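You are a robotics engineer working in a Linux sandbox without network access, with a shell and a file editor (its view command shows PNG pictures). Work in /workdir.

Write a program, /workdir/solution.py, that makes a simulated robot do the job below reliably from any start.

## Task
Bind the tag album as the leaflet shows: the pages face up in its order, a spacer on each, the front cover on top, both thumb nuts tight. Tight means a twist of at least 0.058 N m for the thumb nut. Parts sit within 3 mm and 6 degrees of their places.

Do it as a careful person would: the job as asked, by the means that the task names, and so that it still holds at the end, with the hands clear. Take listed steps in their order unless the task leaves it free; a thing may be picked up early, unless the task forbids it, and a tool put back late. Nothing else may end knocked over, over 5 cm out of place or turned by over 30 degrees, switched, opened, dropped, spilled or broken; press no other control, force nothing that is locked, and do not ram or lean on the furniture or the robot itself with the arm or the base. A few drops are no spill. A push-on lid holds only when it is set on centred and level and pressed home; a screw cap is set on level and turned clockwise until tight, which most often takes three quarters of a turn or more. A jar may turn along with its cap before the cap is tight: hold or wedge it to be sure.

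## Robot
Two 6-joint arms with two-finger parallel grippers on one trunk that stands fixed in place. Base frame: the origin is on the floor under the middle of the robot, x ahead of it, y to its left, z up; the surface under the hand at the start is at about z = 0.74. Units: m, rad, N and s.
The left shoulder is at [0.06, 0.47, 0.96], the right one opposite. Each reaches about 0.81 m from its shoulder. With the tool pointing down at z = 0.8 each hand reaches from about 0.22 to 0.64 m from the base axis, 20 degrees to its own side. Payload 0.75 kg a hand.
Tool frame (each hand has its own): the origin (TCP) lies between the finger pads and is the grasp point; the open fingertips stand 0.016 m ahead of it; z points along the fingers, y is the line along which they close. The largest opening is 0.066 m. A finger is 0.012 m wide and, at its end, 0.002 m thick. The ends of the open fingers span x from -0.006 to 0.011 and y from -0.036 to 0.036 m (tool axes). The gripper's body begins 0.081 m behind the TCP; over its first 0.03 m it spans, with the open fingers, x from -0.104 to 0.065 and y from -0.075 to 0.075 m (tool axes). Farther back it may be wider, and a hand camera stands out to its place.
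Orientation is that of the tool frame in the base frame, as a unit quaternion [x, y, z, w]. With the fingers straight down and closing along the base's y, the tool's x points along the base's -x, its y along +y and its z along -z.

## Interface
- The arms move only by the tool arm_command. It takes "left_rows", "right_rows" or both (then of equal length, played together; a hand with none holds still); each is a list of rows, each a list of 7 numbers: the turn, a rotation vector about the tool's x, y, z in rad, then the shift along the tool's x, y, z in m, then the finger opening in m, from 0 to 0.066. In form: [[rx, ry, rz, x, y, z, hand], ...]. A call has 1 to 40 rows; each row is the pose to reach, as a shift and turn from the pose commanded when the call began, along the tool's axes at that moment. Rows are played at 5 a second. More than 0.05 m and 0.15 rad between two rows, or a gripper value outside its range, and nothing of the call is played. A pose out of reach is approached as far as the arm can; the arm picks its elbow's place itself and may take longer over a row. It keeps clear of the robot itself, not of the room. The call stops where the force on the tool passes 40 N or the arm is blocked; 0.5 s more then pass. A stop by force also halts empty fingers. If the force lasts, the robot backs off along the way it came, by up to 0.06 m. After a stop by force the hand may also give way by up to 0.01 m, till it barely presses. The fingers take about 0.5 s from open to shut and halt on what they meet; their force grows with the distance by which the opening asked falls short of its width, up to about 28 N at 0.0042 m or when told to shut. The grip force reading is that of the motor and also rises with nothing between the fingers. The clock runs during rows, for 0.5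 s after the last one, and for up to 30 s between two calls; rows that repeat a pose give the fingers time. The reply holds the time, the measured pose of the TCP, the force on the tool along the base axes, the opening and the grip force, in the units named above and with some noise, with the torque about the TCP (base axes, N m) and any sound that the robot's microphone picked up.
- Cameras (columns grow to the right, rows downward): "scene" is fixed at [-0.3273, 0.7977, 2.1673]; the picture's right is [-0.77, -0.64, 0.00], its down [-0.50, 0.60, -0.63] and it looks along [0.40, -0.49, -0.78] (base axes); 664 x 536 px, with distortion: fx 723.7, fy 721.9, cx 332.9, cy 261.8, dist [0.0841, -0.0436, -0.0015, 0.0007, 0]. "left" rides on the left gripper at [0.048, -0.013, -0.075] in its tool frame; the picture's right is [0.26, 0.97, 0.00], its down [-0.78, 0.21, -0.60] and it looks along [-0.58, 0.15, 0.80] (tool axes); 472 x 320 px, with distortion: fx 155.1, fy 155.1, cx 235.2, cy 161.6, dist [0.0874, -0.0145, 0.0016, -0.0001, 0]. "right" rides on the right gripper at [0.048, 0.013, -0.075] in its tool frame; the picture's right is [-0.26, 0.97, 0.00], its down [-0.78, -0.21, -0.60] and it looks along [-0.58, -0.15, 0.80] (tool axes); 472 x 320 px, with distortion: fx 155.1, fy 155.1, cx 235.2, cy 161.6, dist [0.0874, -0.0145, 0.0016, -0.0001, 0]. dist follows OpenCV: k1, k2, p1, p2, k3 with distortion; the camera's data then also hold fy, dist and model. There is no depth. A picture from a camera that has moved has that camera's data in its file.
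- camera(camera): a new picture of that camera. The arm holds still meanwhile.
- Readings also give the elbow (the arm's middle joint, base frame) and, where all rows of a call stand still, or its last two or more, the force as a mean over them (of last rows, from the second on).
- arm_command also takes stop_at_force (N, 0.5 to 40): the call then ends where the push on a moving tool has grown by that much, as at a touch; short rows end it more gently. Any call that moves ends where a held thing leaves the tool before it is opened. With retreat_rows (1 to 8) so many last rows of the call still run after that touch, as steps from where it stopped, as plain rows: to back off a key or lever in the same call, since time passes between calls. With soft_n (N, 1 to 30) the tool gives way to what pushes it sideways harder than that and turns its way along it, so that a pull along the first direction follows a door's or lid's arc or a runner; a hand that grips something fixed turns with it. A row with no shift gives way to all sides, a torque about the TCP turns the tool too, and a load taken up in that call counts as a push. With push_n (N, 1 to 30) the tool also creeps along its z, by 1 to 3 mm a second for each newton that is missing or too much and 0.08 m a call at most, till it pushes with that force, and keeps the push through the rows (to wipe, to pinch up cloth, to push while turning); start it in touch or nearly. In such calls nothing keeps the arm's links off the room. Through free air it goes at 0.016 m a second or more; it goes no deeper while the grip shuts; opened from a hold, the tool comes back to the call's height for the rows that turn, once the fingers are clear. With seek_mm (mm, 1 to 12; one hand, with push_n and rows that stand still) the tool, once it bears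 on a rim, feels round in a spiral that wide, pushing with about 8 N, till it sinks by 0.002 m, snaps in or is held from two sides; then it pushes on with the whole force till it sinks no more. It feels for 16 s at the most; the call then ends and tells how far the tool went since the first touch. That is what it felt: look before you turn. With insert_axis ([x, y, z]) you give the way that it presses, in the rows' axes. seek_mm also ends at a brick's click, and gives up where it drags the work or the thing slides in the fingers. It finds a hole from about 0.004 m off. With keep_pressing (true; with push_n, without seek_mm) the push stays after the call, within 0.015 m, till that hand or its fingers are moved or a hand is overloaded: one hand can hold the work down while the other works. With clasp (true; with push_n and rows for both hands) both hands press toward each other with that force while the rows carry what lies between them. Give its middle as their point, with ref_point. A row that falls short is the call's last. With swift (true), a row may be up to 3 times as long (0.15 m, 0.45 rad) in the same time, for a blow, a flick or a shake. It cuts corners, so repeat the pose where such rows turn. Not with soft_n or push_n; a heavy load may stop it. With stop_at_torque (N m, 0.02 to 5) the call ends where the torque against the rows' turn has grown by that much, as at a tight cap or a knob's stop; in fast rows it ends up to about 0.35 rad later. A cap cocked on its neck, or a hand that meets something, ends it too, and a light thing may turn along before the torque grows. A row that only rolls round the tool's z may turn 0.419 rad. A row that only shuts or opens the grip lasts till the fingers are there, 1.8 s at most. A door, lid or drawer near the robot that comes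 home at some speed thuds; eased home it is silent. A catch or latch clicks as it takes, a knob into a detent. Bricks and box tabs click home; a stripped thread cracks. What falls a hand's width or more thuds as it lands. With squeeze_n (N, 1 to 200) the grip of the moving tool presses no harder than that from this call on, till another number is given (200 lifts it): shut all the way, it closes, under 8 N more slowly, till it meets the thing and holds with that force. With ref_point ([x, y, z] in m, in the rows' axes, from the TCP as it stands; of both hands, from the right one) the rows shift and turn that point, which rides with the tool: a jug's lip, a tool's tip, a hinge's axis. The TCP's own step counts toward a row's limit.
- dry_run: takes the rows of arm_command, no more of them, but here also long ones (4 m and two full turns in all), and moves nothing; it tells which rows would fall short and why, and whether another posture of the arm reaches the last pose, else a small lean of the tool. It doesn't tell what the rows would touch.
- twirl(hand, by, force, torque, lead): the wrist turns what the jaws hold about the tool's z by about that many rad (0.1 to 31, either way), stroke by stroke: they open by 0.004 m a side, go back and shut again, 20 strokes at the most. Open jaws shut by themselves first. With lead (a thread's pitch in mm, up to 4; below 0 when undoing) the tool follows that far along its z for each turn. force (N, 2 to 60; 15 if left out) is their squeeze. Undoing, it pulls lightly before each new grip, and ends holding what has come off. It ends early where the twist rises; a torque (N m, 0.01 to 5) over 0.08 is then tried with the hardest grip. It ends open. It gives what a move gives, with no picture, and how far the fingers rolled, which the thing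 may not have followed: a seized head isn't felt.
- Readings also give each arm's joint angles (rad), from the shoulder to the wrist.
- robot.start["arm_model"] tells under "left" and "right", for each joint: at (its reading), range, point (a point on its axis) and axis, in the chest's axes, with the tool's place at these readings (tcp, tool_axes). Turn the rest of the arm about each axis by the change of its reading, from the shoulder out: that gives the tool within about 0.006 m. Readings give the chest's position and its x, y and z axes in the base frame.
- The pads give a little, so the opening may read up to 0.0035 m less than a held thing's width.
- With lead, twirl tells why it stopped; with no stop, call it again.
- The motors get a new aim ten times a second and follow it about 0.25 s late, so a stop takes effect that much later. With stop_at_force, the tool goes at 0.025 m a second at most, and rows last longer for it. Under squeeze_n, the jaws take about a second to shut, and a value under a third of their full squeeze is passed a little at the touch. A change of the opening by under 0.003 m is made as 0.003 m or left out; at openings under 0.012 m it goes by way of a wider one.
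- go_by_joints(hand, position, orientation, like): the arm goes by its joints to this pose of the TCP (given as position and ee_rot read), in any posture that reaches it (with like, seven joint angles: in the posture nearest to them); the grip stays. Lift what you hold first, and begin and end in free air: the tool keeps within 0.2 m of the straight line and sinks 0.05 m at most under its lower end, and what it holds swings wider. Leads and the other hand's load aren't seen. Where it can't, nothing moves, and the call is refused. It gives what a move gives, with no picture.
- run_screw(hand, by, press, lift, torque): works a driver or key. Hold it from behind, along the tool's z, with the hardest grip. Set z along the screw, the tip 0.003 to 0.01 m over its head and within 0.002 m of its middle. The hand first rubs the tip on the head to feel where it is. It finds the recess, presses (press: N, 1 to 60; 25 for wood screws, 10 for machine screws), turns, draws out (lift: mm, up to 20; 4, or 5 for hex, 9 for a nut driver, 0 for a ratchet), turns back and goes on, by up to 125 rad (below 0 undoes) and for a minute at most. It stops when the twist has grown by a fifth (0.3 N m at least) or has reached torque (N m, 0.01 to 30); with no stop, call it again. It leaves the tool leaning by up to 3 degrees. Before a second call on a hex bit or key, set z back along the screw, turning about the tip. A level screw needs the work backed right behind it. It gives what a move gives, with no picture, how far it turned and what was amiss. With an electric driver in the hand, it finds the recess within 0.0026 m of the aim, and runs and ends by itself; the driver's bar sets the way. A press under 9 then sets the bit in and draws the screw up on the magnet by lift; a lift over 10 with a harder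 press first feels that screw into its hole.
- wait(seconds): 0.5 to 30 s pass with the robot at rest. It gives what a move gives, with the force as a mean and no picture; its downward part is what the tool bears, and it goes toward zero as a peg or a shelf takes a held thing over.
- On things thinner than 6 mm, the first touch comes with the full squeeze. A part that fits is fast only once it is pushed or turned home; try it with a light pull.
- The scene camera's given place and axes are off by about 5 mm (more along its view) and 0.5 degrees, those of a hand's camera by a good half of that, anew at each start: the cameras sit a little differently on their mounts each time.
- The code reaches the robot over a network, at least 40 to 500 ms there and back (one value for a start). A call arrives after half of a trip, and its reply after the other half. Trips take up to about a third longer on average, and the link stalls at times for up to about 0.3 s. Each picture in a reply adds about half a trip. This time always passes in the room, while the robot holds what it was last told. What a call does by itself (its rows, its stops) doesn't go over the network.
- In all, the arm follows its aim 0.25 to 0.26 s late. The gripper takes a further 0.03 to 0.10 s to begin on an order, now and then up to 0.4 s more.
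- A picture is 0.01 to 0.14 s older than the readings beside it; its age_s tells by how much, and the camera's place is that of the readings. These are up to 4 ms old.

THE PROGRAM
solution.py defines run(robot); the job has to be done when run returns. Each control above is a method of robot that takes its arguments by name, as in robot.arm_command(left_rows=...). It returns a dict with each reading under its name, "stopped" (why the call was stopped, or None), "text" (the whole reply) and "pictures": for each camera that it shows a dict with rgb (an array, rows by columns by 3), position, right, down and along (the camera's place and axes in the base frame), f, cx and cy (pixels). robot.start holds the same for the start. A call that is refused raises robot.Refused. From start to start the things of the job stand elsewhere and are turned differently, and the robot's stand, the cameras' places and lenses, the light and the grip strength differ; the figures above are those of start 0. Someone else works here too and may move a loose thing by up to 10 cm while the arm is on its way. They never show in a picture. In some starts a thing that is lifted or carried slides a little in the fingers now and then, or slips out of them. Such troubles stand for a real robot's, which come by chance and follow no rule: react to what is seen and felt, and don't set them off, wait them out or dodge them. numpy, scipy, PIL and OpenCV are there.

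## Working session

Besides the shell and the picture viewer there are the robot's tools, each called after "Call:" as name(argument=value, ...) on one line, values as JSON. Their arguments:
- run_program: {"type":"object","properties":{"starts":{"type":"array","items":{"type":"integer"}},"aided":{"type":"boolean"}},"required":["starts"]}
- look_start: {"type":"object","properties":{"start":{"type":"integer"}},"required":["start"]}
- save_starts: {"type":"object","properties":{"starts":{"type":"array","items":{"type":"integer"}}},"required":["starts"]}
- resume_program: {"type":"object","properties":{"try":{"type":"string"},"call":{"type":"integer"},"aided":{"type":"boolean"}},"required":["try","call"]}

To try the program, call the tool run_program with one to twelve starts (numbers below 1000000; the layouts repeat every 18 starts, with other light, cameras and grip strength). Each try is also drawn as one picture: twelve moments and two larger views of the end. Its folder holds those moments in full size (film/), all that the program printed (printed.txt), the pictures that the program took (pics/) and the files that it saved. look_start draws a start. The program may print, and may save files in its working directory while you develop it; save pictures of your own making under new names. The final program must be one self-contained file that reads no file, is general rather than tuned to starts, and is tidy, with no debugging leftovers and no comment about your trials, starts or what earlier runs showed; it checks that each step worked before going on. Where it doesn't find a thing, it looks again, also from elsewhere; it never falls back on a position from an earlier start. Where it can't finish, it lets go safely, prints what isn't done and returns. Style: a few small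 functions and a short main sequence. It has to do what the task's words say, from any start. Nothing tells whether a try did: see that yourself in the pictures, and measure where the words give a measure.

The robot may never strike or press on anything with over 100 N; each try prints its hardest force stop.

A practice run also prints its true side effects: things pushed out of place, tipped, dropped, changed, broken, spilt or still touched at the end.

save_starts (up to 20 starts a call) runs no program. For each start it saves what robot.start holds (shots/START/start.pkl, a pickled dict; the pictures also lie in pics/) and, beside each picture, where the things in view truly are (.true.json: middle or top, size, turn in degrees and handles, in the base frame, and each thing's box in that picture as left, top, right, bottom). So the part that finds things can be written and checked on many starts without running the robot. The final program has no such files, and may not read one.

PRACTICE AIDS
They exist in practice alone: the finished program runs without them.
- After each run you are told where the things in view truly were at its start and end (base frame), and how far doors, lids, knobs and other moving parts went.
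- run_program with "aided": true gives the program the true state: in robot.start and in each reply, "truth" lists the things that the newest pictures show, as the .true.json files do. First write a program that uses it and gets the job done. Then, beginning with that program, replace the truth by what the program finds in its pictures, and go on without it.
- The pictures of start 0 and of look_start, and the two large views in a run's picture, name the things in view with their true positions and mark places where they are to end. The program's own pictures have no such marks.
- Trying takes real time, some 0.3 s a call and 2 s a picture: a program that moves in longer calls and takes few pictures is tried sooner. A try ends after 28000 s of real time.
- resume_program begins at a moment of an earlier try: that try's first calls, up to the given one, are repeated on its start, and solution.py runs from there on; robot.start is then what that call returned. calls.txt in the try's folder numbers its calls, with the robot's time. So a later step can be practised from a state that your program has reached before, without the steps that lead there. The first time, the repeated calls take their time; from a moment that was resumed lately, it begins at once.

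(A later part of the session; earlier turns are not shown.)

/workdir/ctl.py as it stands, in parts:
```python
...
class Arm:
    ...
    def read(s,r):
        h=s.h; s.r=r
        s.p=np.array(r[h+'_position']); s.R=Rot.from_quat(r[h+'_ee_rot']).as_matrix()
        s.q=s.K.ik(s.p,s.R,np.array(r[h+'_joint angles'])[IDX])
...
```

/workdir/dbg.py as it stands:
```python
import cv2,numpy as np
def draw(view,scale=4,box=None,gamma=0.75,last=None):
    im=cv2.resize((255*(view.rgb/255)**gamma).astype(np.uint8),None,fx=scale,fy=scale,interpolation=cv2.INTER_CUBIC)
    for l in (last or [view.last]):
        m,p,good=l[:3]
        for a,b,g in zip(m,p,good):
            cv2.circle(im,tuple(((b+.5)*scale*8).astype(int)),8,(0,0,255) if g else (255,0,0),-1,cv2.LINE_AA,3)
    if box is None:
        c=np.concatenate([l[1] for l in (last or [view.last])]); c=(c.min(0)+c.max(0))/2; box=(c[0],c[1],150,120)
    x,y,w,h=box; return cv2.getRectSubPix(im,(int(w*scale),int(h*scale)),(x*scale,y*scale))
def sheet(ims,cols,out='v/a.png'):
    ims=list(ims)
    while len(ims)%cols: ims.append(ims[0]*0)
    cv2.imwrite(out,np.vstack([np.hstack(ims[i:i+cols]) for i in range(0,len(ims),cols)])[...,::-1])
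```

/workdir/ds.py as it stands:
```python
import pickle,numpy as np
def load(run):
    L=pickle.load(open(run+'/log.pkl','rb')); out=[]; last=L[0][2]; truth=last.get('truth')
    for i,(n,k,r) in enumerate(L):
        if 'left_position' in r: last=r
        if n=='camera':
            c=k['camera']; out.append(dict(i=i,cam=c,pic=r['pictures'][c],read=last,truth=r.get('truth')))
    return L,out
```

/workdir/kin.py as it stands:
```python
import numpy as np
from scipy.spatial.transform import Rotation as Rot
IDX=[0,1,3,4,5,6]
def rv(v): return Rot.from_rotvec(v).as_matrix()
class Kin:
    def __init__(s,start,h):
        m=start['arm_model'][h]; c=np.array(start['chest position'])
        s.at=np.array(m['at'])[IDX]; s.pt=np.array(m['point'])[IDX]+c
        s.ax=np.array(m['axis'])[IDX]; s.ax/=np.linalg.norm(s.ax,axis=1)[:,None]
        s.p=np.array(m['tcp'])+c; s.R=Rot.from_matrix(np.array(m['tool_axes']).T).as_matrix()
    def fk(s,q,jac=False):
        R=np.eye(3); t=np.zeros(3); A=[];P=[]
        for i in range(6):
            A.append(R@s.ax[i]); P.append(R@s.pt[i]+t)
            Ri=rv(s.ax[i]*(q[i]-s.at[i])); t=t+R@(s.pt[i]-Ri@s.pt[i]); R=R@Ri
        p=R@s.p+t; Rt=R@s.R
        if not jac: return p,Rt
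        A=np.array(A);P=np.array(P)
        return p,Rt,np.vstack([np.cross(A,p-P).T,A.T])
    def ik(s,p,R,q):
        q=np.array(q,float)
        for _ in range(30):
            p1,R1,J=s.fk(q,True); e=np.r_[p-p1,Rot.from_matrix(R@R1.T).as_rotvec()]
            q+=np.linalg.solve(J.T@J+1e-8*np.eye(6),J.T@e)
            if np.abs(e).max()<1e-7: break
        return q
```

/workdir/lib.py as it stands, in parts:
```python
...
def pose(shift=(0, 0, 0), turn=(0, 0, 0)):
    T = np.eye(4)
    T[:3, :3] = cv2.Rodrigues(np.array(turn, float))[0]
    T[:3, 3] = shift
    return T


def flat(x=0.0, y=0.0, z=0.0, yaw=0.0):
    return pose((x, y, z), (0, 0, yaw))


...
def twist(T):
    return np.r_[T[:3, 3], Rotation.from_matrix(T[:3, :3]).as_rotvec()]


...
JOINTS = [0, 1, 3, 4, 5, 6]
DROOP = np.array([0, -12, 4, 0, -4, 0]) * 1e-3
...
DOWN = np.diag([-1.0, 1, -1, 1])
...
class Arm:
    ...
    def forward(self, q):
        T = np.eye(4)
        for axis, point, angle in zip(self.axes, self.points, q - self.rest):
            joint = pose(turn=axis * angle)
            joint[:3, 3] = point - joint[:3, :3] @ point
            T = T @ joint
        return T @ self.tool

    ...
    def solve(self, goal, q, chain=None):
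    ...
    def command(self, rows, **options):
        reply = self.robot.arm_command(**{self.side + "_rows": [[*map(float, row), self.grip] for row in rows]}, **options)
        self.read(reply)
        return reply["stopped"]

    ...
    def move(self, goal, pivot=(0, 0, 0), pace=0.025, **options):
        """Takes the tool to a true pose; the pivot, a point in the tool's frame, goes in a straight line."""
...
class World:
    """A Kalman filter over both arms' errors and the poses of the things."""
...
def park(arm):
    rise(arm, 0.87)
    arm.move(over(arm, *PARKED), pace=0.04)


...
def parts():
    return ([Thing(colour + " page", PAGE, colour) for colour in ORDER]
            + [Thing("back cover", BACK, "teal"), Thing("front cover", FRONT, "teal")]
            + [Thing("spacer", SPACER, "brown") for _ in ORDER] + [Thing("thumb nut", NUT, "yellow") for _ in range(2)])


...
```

```bash
cd /workdir; cat runs/009_start3/trace.txt | cut -c1-200; wc -l lib.py
```

```text
SNAP survey log 31 clock 56.0
site [0.3, -0.02, 0.74, 0.0, 0.0, 1.5]
plan back cover left 0.04 [0.0, 0.0, 3.14] False
  see top [0.55, 0.54] 0.95 [0.1, 1.3, 0.9, -0.1, -5.3, -1.9]
  see posts [0.55, 0.54] 0.46 [0.03, 0.01, 0.02, -1.62, 1.98, -0.22]
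  see top [0.5, 0.56] 0.93 [-0.5, -0.1, -0.2, -0.1, -4.4, 1.2]
  see posts [0.5, 0.56] 0.53 [0.1, -0.0, 0.1, 2.4, 4.7, 0.1]
  see top [0.5, 0.58] 0.92 [-0.27, 0.14, -0.0, -0.08, -3.15, 0.63]
  see posts [0.5, 0.58] 0.77 [0.1, -0.0, 0.1, 0.8, 4.6, 0.1]
  see top [0.5, 0.59] 0.93 [-0.09, 0.21, -0.13, 0.05, -2.63, -0.65]
  see posts [0.5, 0.59] 0.73 [0.11, -0.03, 0.03, 0.76, 2.94, 0.29]
take back cover left [0.6, 1.7, 0.2, -4.8, 4.5, 8.3]
width 38.2
in hand back cover 0.96 [-0.1, -1.5, -1.3, -15.0, -37.4, 11.1]
in hand back cover 0.95 [-0.09, 0.08, -0.09, 1.88, 2.97, -0.43]
  see top [0.52, 0.61] 0.96 [-1.1, 0.0, 0.2, -0.1, -3.8, -3.3]
  see posts [0.52, 0.61] 0.69 [0.1, -0.0, 0.1, 1.8, 3.6, 0.0]
SNAP laid log 55 clock None
   TRUTH [(' cover', [0.301, 0.036, 0.767], 86.0, 0)]
plan pink page left 0.06 [0.0, 0.0, 0.0] False
  see pink page [1.0, 0.79] 0.96 [-1.6, -1.3, 1.0, 0.3, -3.5, -3.0]
  see pink page [1.0, 0.79] 0.98 [-0.16, 0.04, 0.02, 0.73, -1.14, 0.87]
  see pink page [1.0, 0.78] 0.99 [-0.08, -0.2, 0.06, 0.82, 0.37, 2.33]
  see pink page [1.0, 0.76] 0.99 [0.16, 0.09, 0.18, 0.68, 0.03, -0.65]
take pink page left [-0.1, -0.2, -0.3, -1.8, -1.0, 4.1]
width 57.3
in hand pink page 0.95 [0.05, -0.35, 0.33, 0.95, 1.54, 2.85]
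in hand pink page 0.94 [-0.3, 0.1, 0.3, -9.0, -2.2, -1.1]
  see top [0.2, 0.33] 0.96 [-0.27, 0.18, 0.0, 0.16, 0.05, 1.54]
  see posts [0.2, 0.33] 0.5 [0.1, -0.0, 0.3, 1.2, 10.1, -2.7]
album moved [0.37, 0.09, -0.01, 0.13, 1.05, -0.91]
hover [-0.01, 0.43, 3.07, 2.1, -0.32, -0.64]
down [-2.1, -1.1, -0.7, -6.8, 4.6, -0.2]
in hand pink page 0.96 [0.0, 0.1, 0.1, -6.6, 4.1, -0.5]
depth [-2.0, -1.0, -0.6, -13.3, 9.6, -0.7]
in hand pink page 0.95 [-0.0, -0.1, 0.1, 4.7, 0.9, 0.9]
  see top [0.2, 0.36] 0.96 [-0.92, 0.25, -0.11, -0.03, 0.09, -0.16]
  see posts [0.2, 0.36] 0.45 [0.01, 0.02, 0.02, -0.63, 1.13, -1.98]
album moved [-0.72, 0.28, -0.01, -0.06, 0.1, -1.9]
hover [1.5, 2.1, 1.7, 1.7, -3.2, -3.9]
down [-1.8, -0.3, -6.2, -0.1, 0.7, 2.2]
in hand pink page 0.93 [0.0, 0.0, 0.2, 0.3, 8.2, -0.9]
depth [-1.8, -0.2, -6.1, 0.2, 9.9, 1.2]
low 45.42 [-1.4, -2.3, -45.0, -0.6, 3.4, -0.4]
  see top [1.0, 0.86] 0.97 [-1.7, -1.9, -0.3, -9.3, -14.6, -5.0]
  see posts [1.0, 0.86] 0.63 [-0.0, 0.4, -0.5, -0.7, -0.7, -4.8]
SNAP 0 log 96 clock None
   TRUTH [(' cover', [0.302, 0.035, 0.767], 86.0, 0), ('m page', [0.303, 0.034, 0.747], 86.0, 0)]
plan spacer left 0.06 [0.0, 0.0, 0.0] False
  see spacer [1.0, 0.84] 0.96 [0.3, 0.0, -1.14, 0.24, -0.45, 1.79]
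  see spacer [1.0, 0.84] 0.93 [0.8, 0.1, -0.5, -0.2, -0.2, 3.3]
  see spacer [1.0, 0.85] 0.93 [0.31, -0.42, -0.32, 0.02, 0.25, -2.2]
  see spacer [0.95, 0.76] 0.85 [0.66, -0.12, -0.36, 0.27, 0.75, 2.49]
take spacer left [0.62, -0.88, 0.97, 2.7, 2.62, 2.26]
width 57.8
in hand spacer 0.93 [0.5, -0.2, -1.5, -3.8, 36.4, 2.4]
in hand spacer 0.93 [0.2, -0.0, -0.2, 2.2, 5.1, 0.5]
  see top [0.8, 0.66] 0.89 [-0.3, -1.0, 0.2, -5.8, -13.0, 0.6]
  see posts [0.8, 0.66] 0.78 [0.11, 0.46, -0.62, -1.42, -0.32, -0.47]
album moved [-0.17, -0.28, -0.01, -0.27, -0.06, -0.29]
hover [-0.5, 2.7, 2.5, 0.2, 0.7, 4.4]
down [-3.3, -0.9, -2.1, -9.4, 14.3, -0.8]
in hand spacer 0.94 [-0.5, -0.0, 0.9, 3.7, 22.4, 2.0]
depth [-3.8, -0.9, -1.3, -6.2, 36.7, 1.1]
in hand spacer 0.89 [0.5, 0.0, -0.8, -2.6, -17.1, -0.1]
  see top [0.8, 0.66] 0.89 [0.0, -0.3, 0.3, -3.9, -7.5, -0.9]
  see posts [0.8, 0.66] 0.82 [0.3, 0.2, -0.2, -1.7, 0.9, 12.0]
album moved [0.4, 0.1, -0.0, -0.2, 0.0, 10.8]
hover [-0.4, -0.5, 6.3, 2.5, -4.5, 6.4]
down [-2.0, -1.3, -6.6, -2.7, 4.9, -2.1]
in hand spacer 0.9 [-0.9, -0.3, 2.6, 4.0, -207.6, -3.8]
depth [-2.8, -1.6, -4.0, 0.5, -202.7, -5.4]
low 40.63 [0.6, 1.5, -39.6, 2.1, 0.1, -1.2]
  see top [1.0, 0.52] 0.37 [4.2, -4.5, -2.3, -2.2, -5.1, 38.6]
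926 lib.py
```

```bash
cd /workdir; cat > fv.py <<'E'
"""fv.py run first last [tagfilter]: draws logged fits"""
import sys,pickle,cv2,numpy as np
from dbg import sheet
F=pickle.load(open(f'runs/{sys.argv[1]}/fits.pkl','rb'))
lo,hi=int(sys.argv[2]),int(sys.argv[3]); tags=sys.argv[4].split(',') if len(sys.argv)>4 and sys.argv[4] else None
w=int(sys.argv[5]) if len(sys.argv)>5 else 150; sc=480/w; ims=[]
for tag,rgb,last,n in F:
    if not lo<=n<=hi or tags and not any(t in tag for t in tags): continue
    im=cv2.resize((255*(np.asarray(rgb)/255)**0.75).astype(np.uint8),None,fx=sc,fy=sc,interpolation=cv2.INTER_CUBIC); c=(236,120)
    if last is not None:
        for b,g in zip(last[1],last[2]): cv2.circle(im,tuple(((b+.5)*sc*8).astype(int)),8,(0,0,255) if g else (255,0,0),-1,cv2.LINE_AA,3)
        c=(last[1].min(0)+last[1].max(0))/2
    im=cv2.getRectSubPix(im,(480,400),(c[0]*sc,c[1]*sc)); cv2.putText(im,f'{n} {tag}',(4,18),0,0.6,(0,255,0),2); ims.append(im)
print(len(ims)); sheet(ims[:16],4 if len(ims)>6 else min(3,len(ims)))
E
python3 fv.py 009_start3 45 999
```

```text
16
```

```bash
cd /workdir; cat ctl.py | head -50; cat > t24.py <<'E'
from t17 import *
L,D=load('runs/'+sys.argv[1]); side=sys.argv[4] if len(sys.argv)>4 else 'left'
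class R: start=L[0][2]
a=Arm(R,side,np.zeros(21)); 
cmd=None
# reconstruct commanded pose by chaining rows
cmd=a.forward(a.q); qc=a.q.copy()
for i,(n,k,r) in enumerate(L):
    if n!='arm_command' or side+'_rows' not in k: continue
    q0=a.q.copy(); a.read(r); rows=np.array(k[side+'_rows']); cmd=cmd@pose(rows[-1,3:6],rows[-1,:3]); qc0=qc; qc=a.solve(cmd,a.q,a.forward)
    if int(sys.argv[2])<=i<=int(sys.argv[3]): print(i,len(rows),'dc',np.round((qc-qc0)*1e3).astype(int),'dq',np.round((a.q-q0)*1e3).astype(int),'c-q',np.round((qc-a.q)*1e3).astype(int),np.round(r[side+'_wrist_force']),r['clock'])
print(a.q)
E
python3 t24.py 009_start3 66 135
```

```text
import numpy as np
from scipy.spatial.transform import Rotation as Rot
from kin import *
def down(yaw): return rv([0,0,yaw])@np.diag([-1.,1,-1])
def logR(R): return Rot.from_matrix(R).as_rotvec()
class Arm:
    def __init__(s,robot,h):
        s.robot=robot; s.h=h; s.K=Kin(robot.start,h); s.w=0.066
        s.read(robot.start); s.cmd=s.q.copy()
        s.half=np.array([3,21.5,8.5,4,4.3,4])*1e-3; s.mid=np.array([0,-12.5,4.5,0,-6,0])*1e-3
    def read(s,r):
        h=s.h; s.r=r
        s.p=np.array(r[h+'_position']); s.R=Rot.from_quat(r[h+'_ee_rot']).as_matrix()
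        s.q=s.K.ik(s.p,s.R,np.array(r[h+'_joint angles'])[IDX])
    def move(s,p,R,v=0.025,comp=True,hold=1,**kw):
        p=np.array(p); d=p-s.p; a=logR(R@s.R.T)
        n=int(max(np.linalg.norm(d)/v,np.linalg.norm(a)/0.1))+1
        p0,R0=s.K.fk(s.cmd); rows=[]; q=s.q; c=s.cmd.copy(); sg=np.zeros(6); q0=s.q.copy()
        for i in range(1,n+1):
            q1=s.K.ik(s.p+d*i/n,rv(a*i/n)@s.R,q)
            mv=np.abs(q1-q)>3e-4; sg=np.where(mv,np.sign(q1-q),sg)
            c=np.where(mv,q1+s.mid+sg*s.half,c); q=np.where(mv,q1,q)
            pc,Rc=s.K.fk(c); rows.append([float(x) for x in (*logR(R0.T@Rc),*(R0.T@(pc-p0)),s.w)])
        r=s.robot.arm_command(**{s.h+'_rows':rows+rows[-1:]*hold},**kw)
        s.cmd=c; s.read(r); lag=c-s.q
        if hasattr(s.robot,'note'): s.robot.note('lag',h=s.h,lag=lag,sg=sg,q=s.q,q0=q0,want=q,err=s.p-p)
        moved=(sg!=0)&(np.abs(s.q-q0)>2e-3)
        s.mid=np.where(moved,lag-sg*s.half,np.clip(s.mid,lag-s.half,lag+s.half))
        if r['stopped']: print('stopped',r['stopped'])
        return r
66 3 dc [ -4 -45   5  -4  -1  -9] dq [ 0 -4  8  0 -4 -8] c-q [ -4 -32  10 -16  -5   6] [10. -3. -4.] 131.5
68 3 dc [0 0 0 0 0 0] dq [ 0 -1  1  0  0  0] c-q [ -3 -31   9 -16  -6   6] [ 8. -2. -0.] 133.7
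69 8 dc [   1 -106  -35    1  134    3] dq [  -1 -108  -14   -2  122   -2] c-q [ -1 -29 -12 -13   6  11] [-2.  1. -5.] 136.1
71 20 dc [ 556    8   57    0  -19 2379] dq [ 550  -32   44  -16   -6 2382] c-q [ 5 12  1  3 -7  8] [-6.  7. -0.] 141.4
72 15 dc [ 314  184 -340    3  159 1498] dq [ 318  190 -341   -6  159 1508] c-q [ 1  6  1 11 -7 -2] [-6. 11.  1.] 145.2
73 4 dc [  4  10  45  24 -51 -10] dq [  1   5  39  24 -52  -5] c-q [ 3 11  7 12 -6 -6] [ 2. -2.  3.] 146.8
74 3 dc [  2   4 -26  -7   8   0] dq [  1   9 -21  -3   9  -3] c-q [ 4  6  3  8 -7 -3] [-5. 11. -0.] 148.2
76 4 dc [ 12  46 -71  19  25   8] dq [ 11  44 -64  15  14   2] c-q [ 5  8 -5 12  4  3] [-5. 11.  0.] 150.2
77 3 dc [  1   1 -10   2  11   5] dq [  1   2 -12   4  15   6] c-q [ 5  6 -3 10  0  2] [-5. 12.  1.] 151.6
78 3 dc [  0 -45   9  -6  -7  -5] dq [ 0 -1  1 -1 -2 -3] c-q [  5 -37   5   5  -5  -1] [ 3. -4. -4.] 153.0
79 6 dc [  0  58   5  -2 -22   4] dq [  2   9  -2  -5 -15   4] c-q [  3  12  12   8 -11  -1] [ 1. -0.  6.] 155.0
81 6 dc [ -1 -65 -14   0  30   0] dq [  1 -18   1  -1  19   4] c-q [  2 -35  -2   9   0  -4] [ 2. -3. -4.] 157.4
82 4 dc [-24 -39  96  12 -40 -29] dq [-21 -42  87   9 -38 -26] c-q [ -1 -32   6  12  -2  -6] [  7. -12.  -2.] 159.0
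84 4 dc [  24  103 -107  -11   49   24] dq [  20   64 -102   -7   50   17] c-q [ 4  7  1  8 -3  0] [-5. 12.  3.] 161.1
85 3 dc [  0 -53  15   4 -12   4] dq [ 3 -1 -3  0 -2 10] c-q [  1 -45  19  12 -13  -5] [ 3. -6. -5.] 162.5
86 3 dc [ -6  -8  10   0  -7 -11] dq [ -1 -10   7   3  -9 -11] c-q [ -4 -44  22   9 -11  -6] [  6. -12.  -4.] 163.8
87 3 dc [-1 50  2 -4  8  8] dq [-7  0 11 -1  0  2] c-q [ 2  7 13  6 -3  0] [ 0. -2.  2.] 165.2
88 3 dc [ 10   4 -22  -2   4   3] dq [ 8  0  2 -2 -1  0] c-q [  5  11 -10   7   2   3] [-4.  9.  1.] 166.5
89 5 dc [ -6  18  -9   4 -23   2] dq [  0  24 -16   1 -12   5] c-q [-1  6 -3 10 -9 -1] [-5. 10.  1.] 168.3
91 6 dc [  5  22  22  -9 -19   2] dq [  2  19  15 -11 -24   8] c-q [ 2 10  4 12 -4 -7] [-1.  1.  2.] 170.8
92 6 dc [ -5  27 -23   9 -21 -10] dq [  0  24  -4   7 -21  -7] c-q [ -3  13 -15  14  -4 -10] [-5.  9.  2.] 172.7
93 6 dc [ -1  27  -4  -3 -26   0] dq [ -4  32 -14   0 -23  -4] c-q [ 0  8 -5 11 -7 -7] [-5. 10.  2.] 174.7
94 3 dc [0 0 0 0 0 0] dq [ 0  1 -1  0  1  0] c-q [ 0  7 -3 11 -8 -7] [ 2. -3.  0.] 177.1
95 9 dc [  -2 -151  -24   -1  134    2] dq [  -2 -111  -16    3  122   -7] c-q [  0 -34 -11   6   4   2] [-1.  2. -5.] 179.7
97 3 dc [  0 -22 -14   0  36   1] dq [ -1 -22 -12  -3  30   8] c-q [  1 -34 -13   9  11  -5] [ 1. -0. -5.] 181.7
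98 11 dc [-299 -430  828   -9 -388 -169] dq [-296 -442  808   -3 -376 -173] c-q [ -2 -22   7   3  -2  -1] [ 6. -6. -4.] 184.7
100 4 dc [  7 115  19  -9 -89  21] dq [  5  73  29  -3 -93  18] c-q [ 0 21 -3 -3  3  2] [ 1. -1.  4.] 187.0
101 3 dc [ -6   8 -25  -6  14   0] dq [ -1   9 -10  -9   3   3] c-q [ -5  19 -19   0  14  -1] [-5.  6.  1.] 188.3
103 3 dc [ -5  38  23  12 -59  -5] dq [ -2  37   2   4 -41   7] c-q [ -8  20   3   8  -4 -13] [ 0. -1.  3.] 190.3
104 3 dc [ -3   1   8   3 -10 -11] dq [ -9   6   6  12 -13 -22] c-q [-2 16  5 -1 -1 -2] [ 2. -2.  3.] 191.7
105 3 dc [ 10 -46   0 -15  17  14] dq [  7 -12  -1 -18  16  14] c-q [  0 -18   5   2   0  -2] [ 4. -4. -5.] 193.1
107 6 dc [ -6  84   1  14 -57 -11] dq [ -4  45   3   9 -55 -10] c-q [-1 21  4  6 -2 -3] [ 1. -2.  3.] 195.7
109 3 dc [0 0 0 0 0 0] dq [ 0  6 -1  0 -1 -1] c-q [-1 14  5  6 -1 -3] [ 1. -2.  6.] 198.1
110 8 dc [  -1 -174  -39   -1  163    4] dq [   0 -136  -26    4  159   -3] c-q [ -1 -23  -7   1   3   4] [-0.  1. -5.] 200.6
112 11 dc [ 320  520 -886  -19  444  188] dq [ 316  496 -902  -23  450  191] c-q [ 3  1  8  5 -3  1] [-6. 12.  1.] 204.0
113 4 dc [  3   2  46   4 -44  -6] dq [  6   1  34  -1 -36   1] c-q [  0   3  20  10 -11  -6] [ 1. -3.  4.] 205.6
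115 5 dc [  18   72 -145   -8   62   24] dq [  14   72 -132   -5   61   12] c-q [  4   2   7   7 -10   6] [-6. 14.  1.] 207.8
116 3 dc [ 4  0 -1  0 -7  7] dq [ 5  1 -1 -2 -7 11] c-q [  4   1   7   9 -10   2] [-2.  5.  1.] 209.2
117 3 dc [ -3 -49  14   4   8 -14] dq [ -3  -1   0   4   6 -13] c-q [  3 -47  21   9  -8   0] [  5. -10.  -4.] 210.6
118 3 dc [ 4  0  1 -5 -4 14] dq [ 1 -5  4 -3 -2  5] c-q [  7 -42  19   7 -10   9] [  6. -13.  -3.] 212.0
119 3 dc [  2  49 -17   5   4   3] dq [ 6  1  6  3 -5 11] c-q [ 3  6 -5 10 -1  1] [-2.  6.  3.] 213.4
120 5 dc [ -7  18  -5  -3 -18 -15] dq [ -2  10  -4  -2 -23  -7] c-q [-1 14 -6  9  4 -7] [-1.  1.  2.] 215.1
122 6 dc [ -1 -66 -13   0  32  -1] dq [ -2 -18  -6  -1  31  -3] c-q [  0 -34 -13  10   5  -5] [-1.  2. -5.] 217.5
123 5 dc [-14 -40 117 -14 -33  -7] dq [-12 -42 104 -14 -27  -8] c-q [ -2 -32   0   9  -1  -5] [  6. -15.  -3.] 219.3
124 3 dc [  0  52 -24   0  -3   8] dq [ -4   9 -15   3  -4  -2] c-q [ 2 11 -8  6  0  5] [-7. 12.  2.] 220.7
126 4 dc [ 17  44 -88  10  37  24] dq [ 14  47 -90   6  37  27] c-q [ 5  8 -7 10  0  2] [-5. 14.  0.] 222.8
127 3 dc [  3 -48   0   3  -8 -13] dq [  5  -9   0   4 -11  -9] c-q [  3 -31  -7   9   3  -2] [  6. -11.  -3.] 224.2
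128 3 dc [-5 51  1 -5  9 12] dq [-1  3 10 -5 -2  7] c-q [  0  18 -15  10  14   4] [-1.  0.  2.] 225.5
129 3 dc [  0   7 -10   7  11  -7] dq [-1  8 -3  5  8 -2] c-q [  1  17 -23  12  17  -1] [-6. 11.  1.] 226.9
130 3 dc [  3 -46  -9  -4   2   6] dq [  0   0 -24  -1  20   6] c-q [  4 -30  -8   9  -2  -1] [-1.  4. -4.] 228.3
131 7 dc [  1  57  32   0 -45  -9] dq [  0  16  13   0 -40  -7] c-q [ 5 11 11  9 -6 -3] [ 3. -3.  5.] 230.5
133 6 dc [ -43 -159  290  130 -343  -98] dq [ -38 -127  294  122 -346  -91] c-q [ -1 -21   7  17  -3 -10] [  4. -11.   1.] 232.9
134 7 dc [ -1  75 -20   7 -21  -9] dq [ -4  46 -12  13 -23 -14] c-q [ 2  8  0 10 -2 -5] [-1.  3.  2.] 235.1
135 4 dc [  7   6  23  -7 -21   5] dq [  3   4  15  -2 -21   1] c-q [ 6 10  7  6 -2 -1] [ 2. -1.  3.] 236.7
[1.1 0.7 1.3 0.1 1.  2.6]
```

View /workdir/v/a.png

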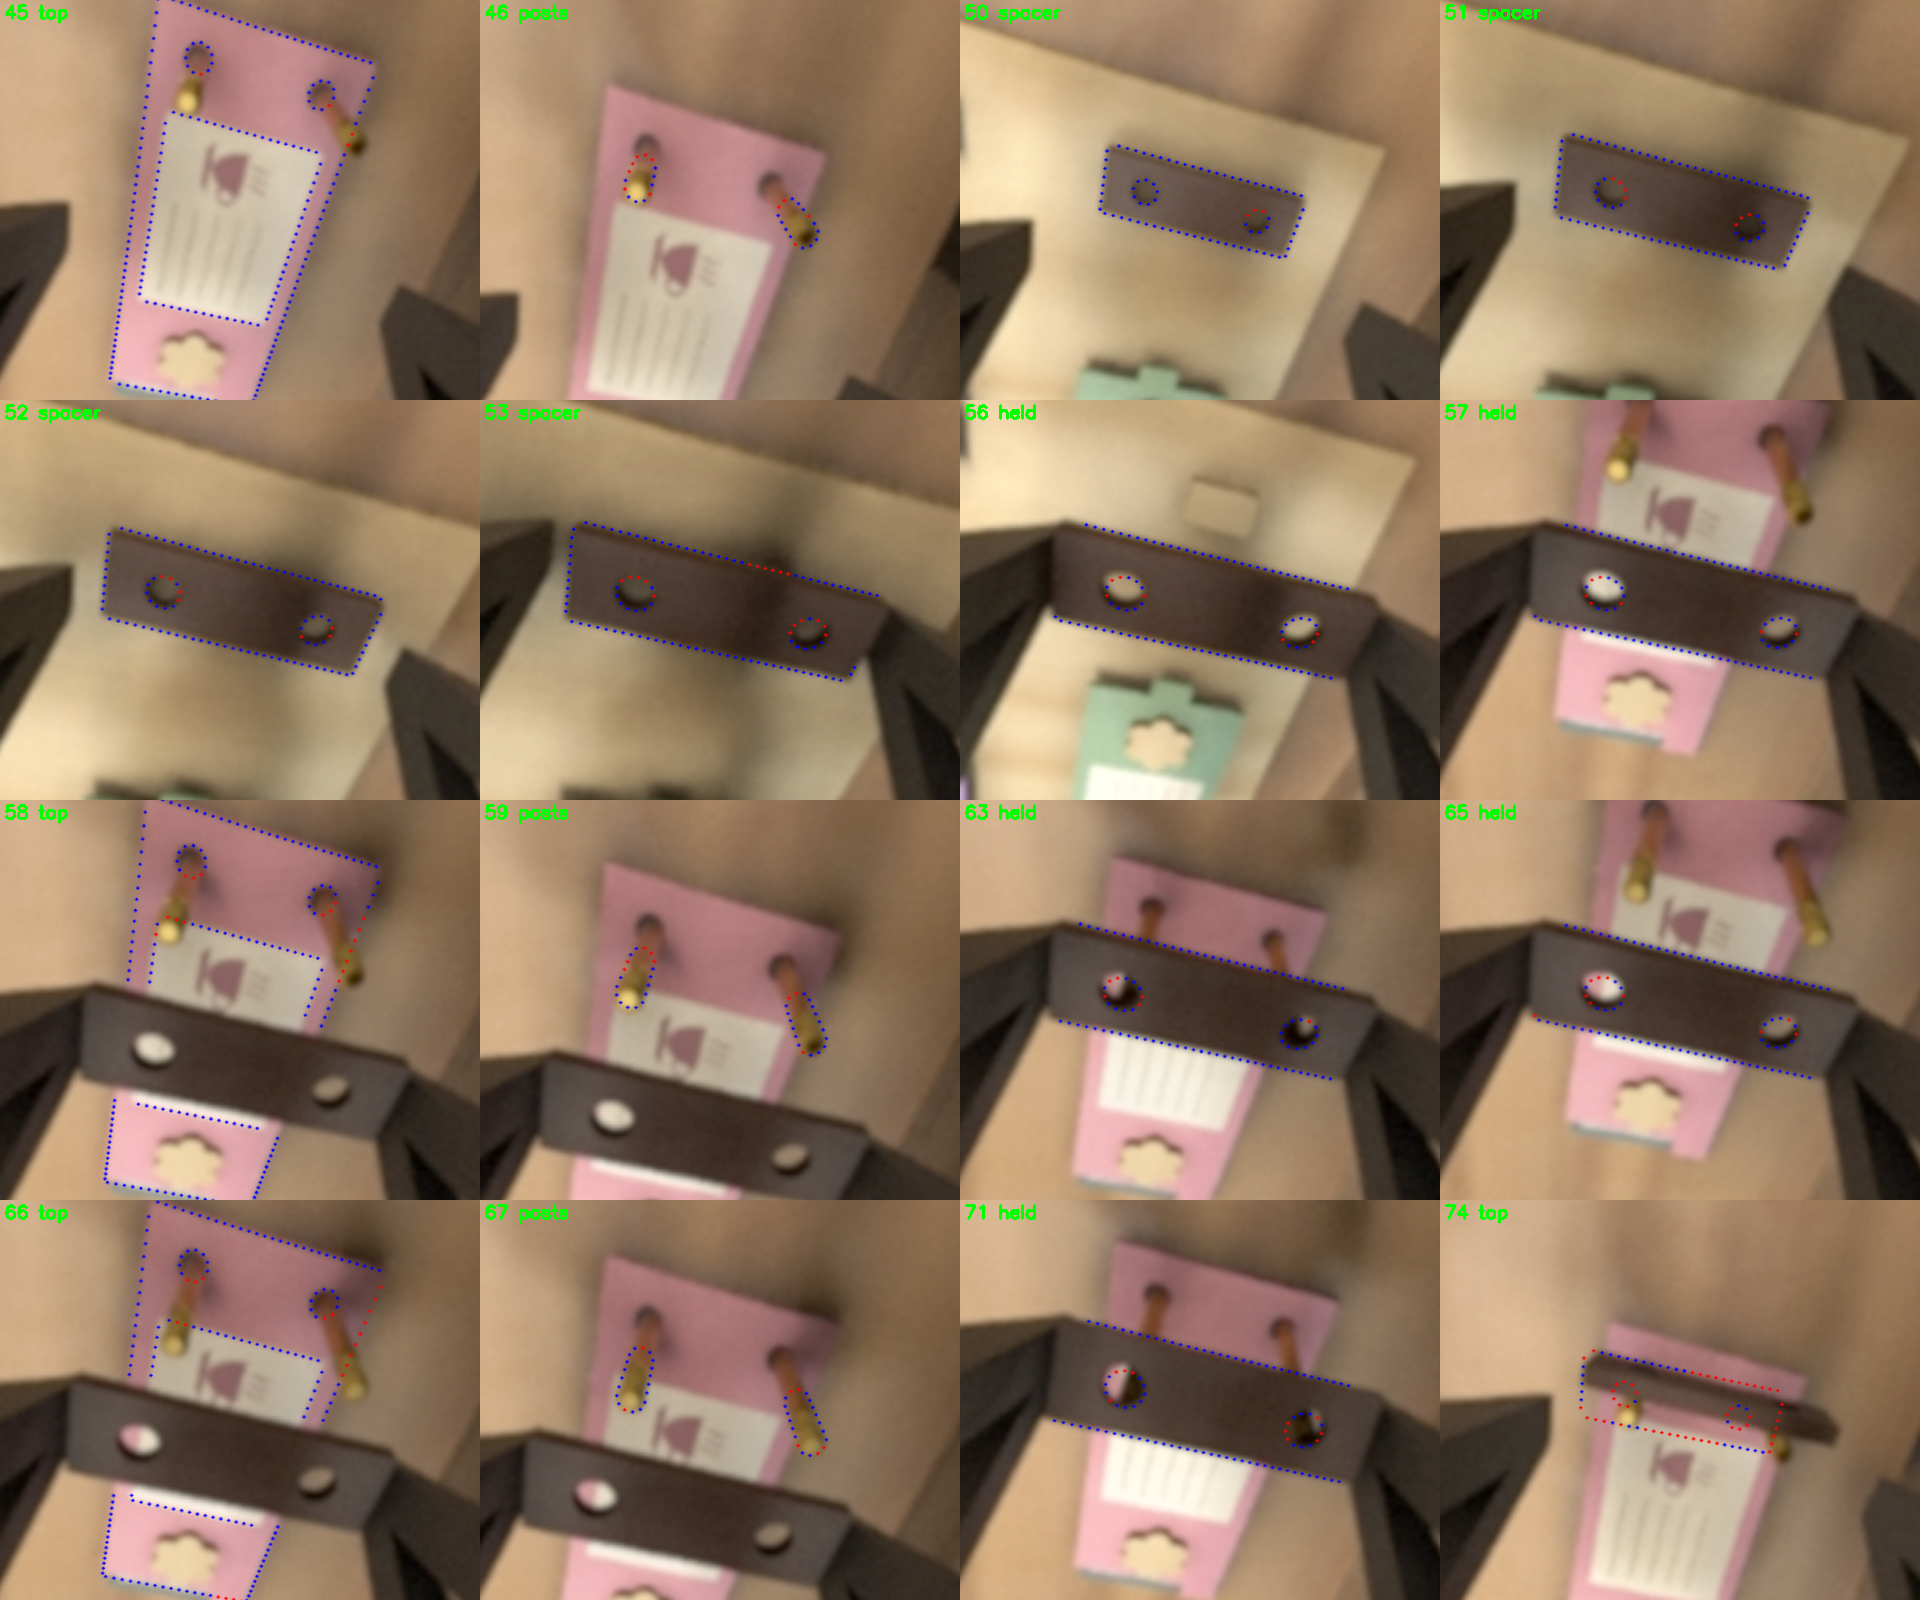

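```bash
cd /workdir; cp solution.py main_dev.py; cat > solution.py <<'E'
import sys
sys.path.insert(0,'/workdir')
from dev import *
from lib import *
def run(robot):
    W=World(robot,parts()); a=W.arms[0]; park(W.arms[1]); out=[]
    a.move(flat(0.31,0.0,0.85,1.5)@DOWN); a.move(flat(0.31,0.0,0.82,1.5)@DOWN)
    c=a.q+a.lead
    def go(new,tag,n=2):
        nonlocal c
        row=np.roll(twist(inv(a.forward(c))@a.forward(new)),3); a.command([row]*n); c=new
        out.append((tag,c.copy(),a.q.copy(),a.reply['clock'],a.reply['left_wrist_force'],a.reply['left_ft_torque']))
    c0=a.q+DROOP
    go(c0,-1)
    for j in range(6):
        amp=[10,36,24,12,14,12][j]; st=[1,3,2,1.5,1.5,1.5][j]
        seq=np.r_[np.arange(0,amp,st),np.arange(amp,-amp,-st),np.arange(-amp,amp,st),np.arange(amp,-0.1,-st)]
        for v in seq: go(c0+np.eye(6)[j]*v*1e-3,j)
    for j in range(6):
        for sg in(1,-1):
            go(c0+np.eye(6)[j]*sg*0.04,10+j,1)
            for k in range(5): go(c,10+j,1)
        go(c0,10+j)
    pickle.dump(out,open('sys.pkl','wb'))
E
cat > plot.py <<'E'
import cv2,numpy as np
COL=[(255,0,0),(0,150,0),(0,0,255),(200,130,0),(170,0,170),(0,160,160),(0,0,0)]
def panel(series,title='',w=620,h=380):
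    im=np.full((h,w,3),255,np.uint8); X=np.concatenate([s[0] for s in series]); Y=np.concatenate([s[1] for s in series])
    x0,x1,y0,y1=X.min(),X.max()+1e-9,Y.min(),Y.max()+1e-9
    f=lambda x,y:np.c_[45+(np.asarray(x)-x0)/(x1-x0)*(w-60),h-25-(np.asarray(y)-y0)/(y1-y0)*(h-50)].astype(np.int32)
    def ticks(a,b):
        s=10**np.floor(np.log10((b-a)/2)); s*=[1,2,5][int((b-a)/s>8)+int((b-a)/s>14)]; return np.arange(np.ceil(a/s),b/s)*s
    for t in ticks(x0,x1): p=f([t,t],[y0,y1]); cv2.line(im,tuple(p[0]),tuple(p[1]),(225,)*3); cv2.putText(im,'%g'%t,(p[0][0]-8,h-8),0,.4,(0,0,0))
    for t in ticks(y0,y1): p=f([x0,x1],[t,t]); cv2.line(im,tuple(p[0]),tuple(p[1]),(225,)*3); cv2.putText(im,'%g'%t,(2,p[0][1]+4),0,.4,(0,0,0))
    for k,s in enumerate(series):
        p=f(s[0],s[1])
        if len(s)<3: cv2.polylines(im,[p],False,COL[k%7],1,cv2.LINE_AA)
        for q in p: cv2.circle(im,tuple(q),2,COL[k%7],-1)
    cv2.putText(im,title,(50,16),0,.5,(0,0,0)); return im
E
```

```text
(no output)
```

Call:
run_program(starts=[3], aided=true)

```text
start 3: the program ran to its end; ended at 511 s after 445 calls; force stops 0; side effects: none; picture: runs/010_start3/film.png
truly, at the start (base frame, m): back cover middle [0.43, 0.043, 0.767], turned -86.0 degrees; album page middle [0.511, 0.348, 0.76], turned -87.0 degrees; spine spacer middle [0.319, 0.207, 0.758], turned -87.0 degrees; album page middle [0.325, -0.28, 0.76], turned -90.0 degrees; spine spacer middle [0.419, 0.212, 0.758], turned -87.0 degrees; album page middle [0.312, 0.337, 0.76], turned -87.0 degrees; spine spacer middle [0.519, 0.218, 0.758], turned -87.0 degrees; album page middle [0.425, -0.28, 0.76], turned -90.0 degrees; spine spacer middle [0.325, -0.15, 0.758], turned -90.0 degrees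; album page middle [0.412, 0.342, 0.76], turned -87.0 degrees; spine spacer middle [0.425, -0.15, 0.758], turned -90.0 degrees; front cover middle [0.525, -0.28, 0.757], turned -90.0 degrees; thumb nut middle [0.5, -0.155, 0.755], turned 90.0 degrees; thumb nut middle [0.551, -0.17, 0.755], turned -83.0 degrees; page board middle [0.414, 0.307, 0.748], turned -87.0 degrees; cover board middle [0.425, -0.245, 0.748], turned -90.0 degrees
truly, at the end (base frame, m): back cover middle [0.43, 0.043, 0.767], turned -86.0 degrees; album page middle [0.511, 0.348, 0.76], turned -87.0 degrees; spine spacer middle [0.319, 0.207, 0.758], turned -87.0 degrees; album page middle [0.325, -0.28, 0.76], turned -90.0 degrees; spine spacer middle [0.419, 0.212, 0.758], turned -87.0 degrees; album page middle [0.312, 0.337, 0.76], turned -87.0 degrees; spine spacer middle [0.519, 0.218, 0.758], turned -87.0 degrees; album page middle [0.425, -0.28, 0.76], turned -90.0 degrees; spine spacer middle [0.325, -0.15, 0.758], turned -90.0 degrees; album page middle [0.412, 0.342, 0.76], turned -87.0 degrees; spine spacer middle [0.425, -0.15, 0.758], turned -90.0 degrees; front cover middle [0.525, -0.28, 0.757], turned -90.0 degrees; thumb nut middle [0.5, -0.155, 0.755], turned 90.0 degrees; thumb nut middle [0.551, -0.17, 0.755], turned -83.0 degrees; cover board middle [0.425, -0.245, 0.748], turned -90.0 degrees; page board middle [0.414, 0.307, 0.748], turned -87.0 degrees
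```

```bash
cd /workdir; cat > t25.py <<'E'
import pickle,numpy as np
from plot import *; from dbg import sheet
O=pickle.load(open('runs/010_start3/sys.pkl','rb')); c0,q0=O[0][1],O[0][2]; print(q0)
ims=[]
for j in range(6):
    C=np.array([o[1]-c0 for o in O if o[0]==j])*1e3; Q=np.array([o[2]-q0 for o in O if o[0]==j])*1e3
    ims.append(panel([(C[:,j],Q[:,k]) for k in range(6)],f'joint {j}: q vs c (r g b or mag cy)'))
for j in range(3):
    Q=np.array([o[2]-o[1] for o in O if o[0] in(10+2*j,11+2*j)])*1e3
    ims.append(panel([(np.arange(len(Q)),Q[:,k]) for k in range(6)],f'steps {2*j},{2*j+1}: q-c'))
sheet(ims,3)
E
python3 t25.py
```

```text
[1.08365859e+00 7.80653552e-01 1.17685283e+00 2.14370383e-03
 1.18925223e+00 2.57778653e+00]
```

View /workdir/v/a.png

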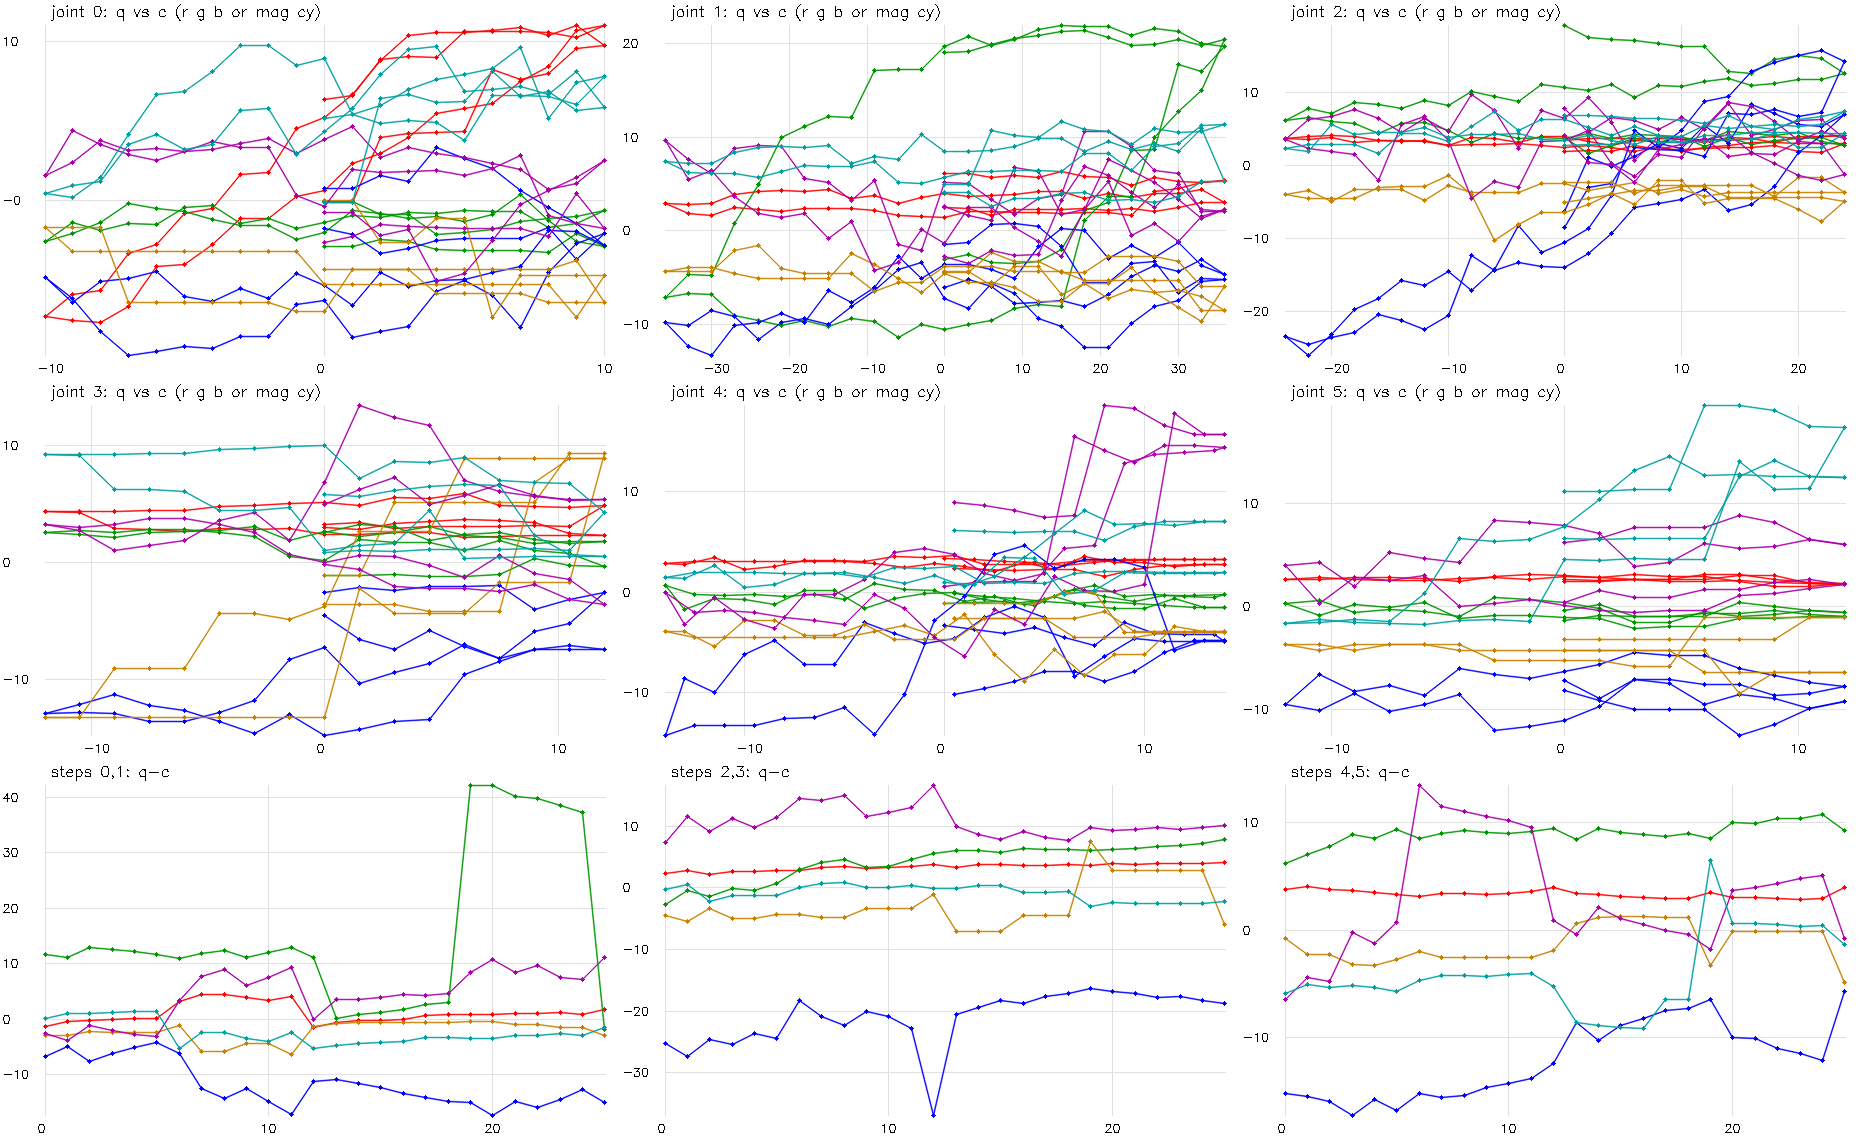

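```bash
cd /workdir; cat > t26.py <<'E'
from t17 import *
np.set_printoptions(precision=1,suppress=True,linewidth=200)
L,D=load('runs/009_start3')
class R: start=L[0][2]
a=Arm(R,'left',np.zeros(21)); 
for i,(n,k,r) in enumerate(L):
    if n!='arm_command' or not 74<=i<=95: continue
    a.read(r); j=np.array(r['left_joint angles'])[JOINTS]
    print(i,np.round(j*1e3),(a.q-j)*1e3,r['left_position'],r['left_ee_rot'])
print(L[80][2].keys()); print(L[79][2]['text'])
E
python3 t26.py; sed -n 100,112p runs/010_start3/calls.txt | cut -c1-300
```

```text
74 [1091.  721. 1319.  -44. 1105. 2601.] [ 0.1  0.5  1.1 -0.5 -0.6 -0.6] [0.3023, 0.0218, 0.8105] [-0.678, 0.735, -0.003, 0.02]
76 [1103.  766. 1255.  -31. 1121. 2602.] [-1.1 -0.4  1.   1.2 -2.1  0.7] [0.3004, 0.0076, 0.8049] [-0.677, 0.735, -0.004, 0.013]
77 [1103.  768. 1244.  -26. 1134. 2608.] [ 0.   0.   0.2  0.4 -0.5  0.8] [0.2995, 0.0065, 0.8068] [-0.68, 0.733, -0.001, 0.012]
78 [1103.  768. 1243.  -28. 1134. 2608.] [-0.  -1.   2.5  1.8 -2.6 -1.7] [0.2997, 0.0064, 0.807] [-0.679, 0.734, -0.002, 0.012]
79 [1105.  775. 1244.  -31. 1114. 2611.] [-0.4  0.8 -0.9 -0.6  2.  -0.5] [0.3009, 0.0042, 0.8031] [-0.679, 0.734, -0.007, 0.013]
81 [1105.  757. 1244.  -33. 1136. 2613.] [ 0.5  1.1 -0.1  0.1 -0.6  1.2] [0.3001, 0.0054, 0.8121] [-0.68, 0.733, -0.006, 0.014]
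82 [1084.  717. 1328.  -23. 1100. 2588.] [ 0.7 -0.4  2.9 -1.  -2.7 -0.3] [0.3012, 0.023, 0.81] [-0.679, 0.734, -0.001, 0.011]
84 [1105.  780. 1229.  -31. 1148. 2604.] [-0.6  0.7  0.3  0.1 -0.3  1.1] [0.2998, 0.0065, 0.8043] [-0.677, 0.735, 0.004, 0.016]
85 [1107.  778. 1225.  -30. 1147. 2615.] [ 0.3  1.5  1.3 -0.5 -1.3 -0.1] [0.2991, 0.0044, 0.8057] [-0.68, 0.733, 0.001, 0.015]
86 [1107.  770. 1234.  -28. 1136. 2606.] [-0.8 -0.1 -1.   0.6  1.1 -1.8] [0.2995, 0.0035, 0.8089] [-0.677, 0.736, -0.004, 0.012]
87 [1098.  768. 1246.  -28. 1136. 2604.] [ 1.1  1.4 -1.8 -0.6  1.   2.2] [0.3014, 0.0085, 0.8061] [-0.68, 0.733, 0.001, 0.014]
88 [1107.  770. 1244.  -30. 1138. 2606.] [-0.1 -0.4  1.8 -0.7 -2.   0.4] [0.298, 0.0071, 0.8056] [-0.677, 0.736, 0.001, 0.015]
89 [1107.  792. 1229.  -31. 1124. 2613.] [-0.5  1.2  0.6  1.   0.2 -1.4] [0.2998, 0.0036, 0.7976] [-0.679, 0.734, -0.001, 0.014]
91 [1108.  812. 1246.  -40. 1100. 2620.] [ 0.6 -0.1 -1.6 -1.3  0.  -0.3] [0.2991, 0.0069, 0.7839] [-0.679, 0.734, 0.002, 0.02]
92 [1108.  836. 1239.  -35. 1080. 2613.] [ 0.3  0.1  1.8  0.3 -0.5 -0.3] [0.2985, 0.0056, 0.7721] [-0.677, 0.735, 0.003, 0.017]
93 [1105.  867. 1227.  -35. 1056. 2609.] [-0.6  1.1 -0.   0.8  0.9  0.1] [0.3016, 0.0037, 0.7589] [-0.677, 0.735, 0.001, 0.016]
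94 [1105.  867. 1227.  -33. 1056. 2609.] [-0.6  1.8 -1.5 -1.2  1.6  0.1] [0.3017, 0.0035, 0.7589] [-0.677, 0.735, 0.001, 0.016]
95 [1101.  757. 1208.  -30. 1182. 2601.] [ 1.5  1.1  1.4 -1.4 -2.1  1.4] [0.3023, 0.0041, 0.8216] [-0.677, 0.735, -0.001, 0.015]
dict_keys(['stopped', 'text', 'taken', 'truth', 'pictures'])
clock: 155.0
left_position: [0.3009, 0.0042, 0.8031]
left_ee_rot: [-0.679, 0.734, -0.007, 0.013]
left_wrist_force: [1.2, -0.3, 6.1]
left_mean force: [0.69, -0.2, 5.3]
left_ft_torque: [0.15, 0.09, 0.02]
left_width: 0.0573
left_grasp_force: 10.7
left_joint angles: [1.105, 0.775, 0.0, 1.244, -0.031, 1.114, 2.611]
left_elbow: [0.1728, 0.245, 1.1331]
right_position: [0.3577, -0.342, 0.935]
right_ee_rot: [0.002, 1.0, 0.008, 0.009]
right_wrist_force: [1.3, 0.2, -1.0]
right_mean force: [0.28, 0.32, -0.36]
right_ft_torque: [0.02, -0.06, -0.03]
right_width: 0.0659
right_grasp_force: 0.0
right_joint angles: [0.401, -0.038, 0.0, 2.047, 0.009, 1.112, 0.4]
right_elbow: [0.1038, -0.4511, 1.2622]
left joints allow a turn about the tool's z of: [5.585, -0.349]
chest position: [0.0001, -0.0, 0.9602]
chest axes: [[1.0, 0.0, 0.0], [0.0, 1.0, 0.0], [0.0, 0.0, 1.0]]
100 122.5 s arm_command
101 123.6 s arm_command
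102 124.8 s arm_command
103 126.0 s arm_command
104 127.2 s arm_command
105 128.3 s arm_command
106 129.5 s arm_command
107 130.7 s arm_command
108 131.8 s arm_command
109 133.0 s arm_command
110 134.2 s arm_command
111 135.3 s arm_command
112 136.5 s arm_command
```

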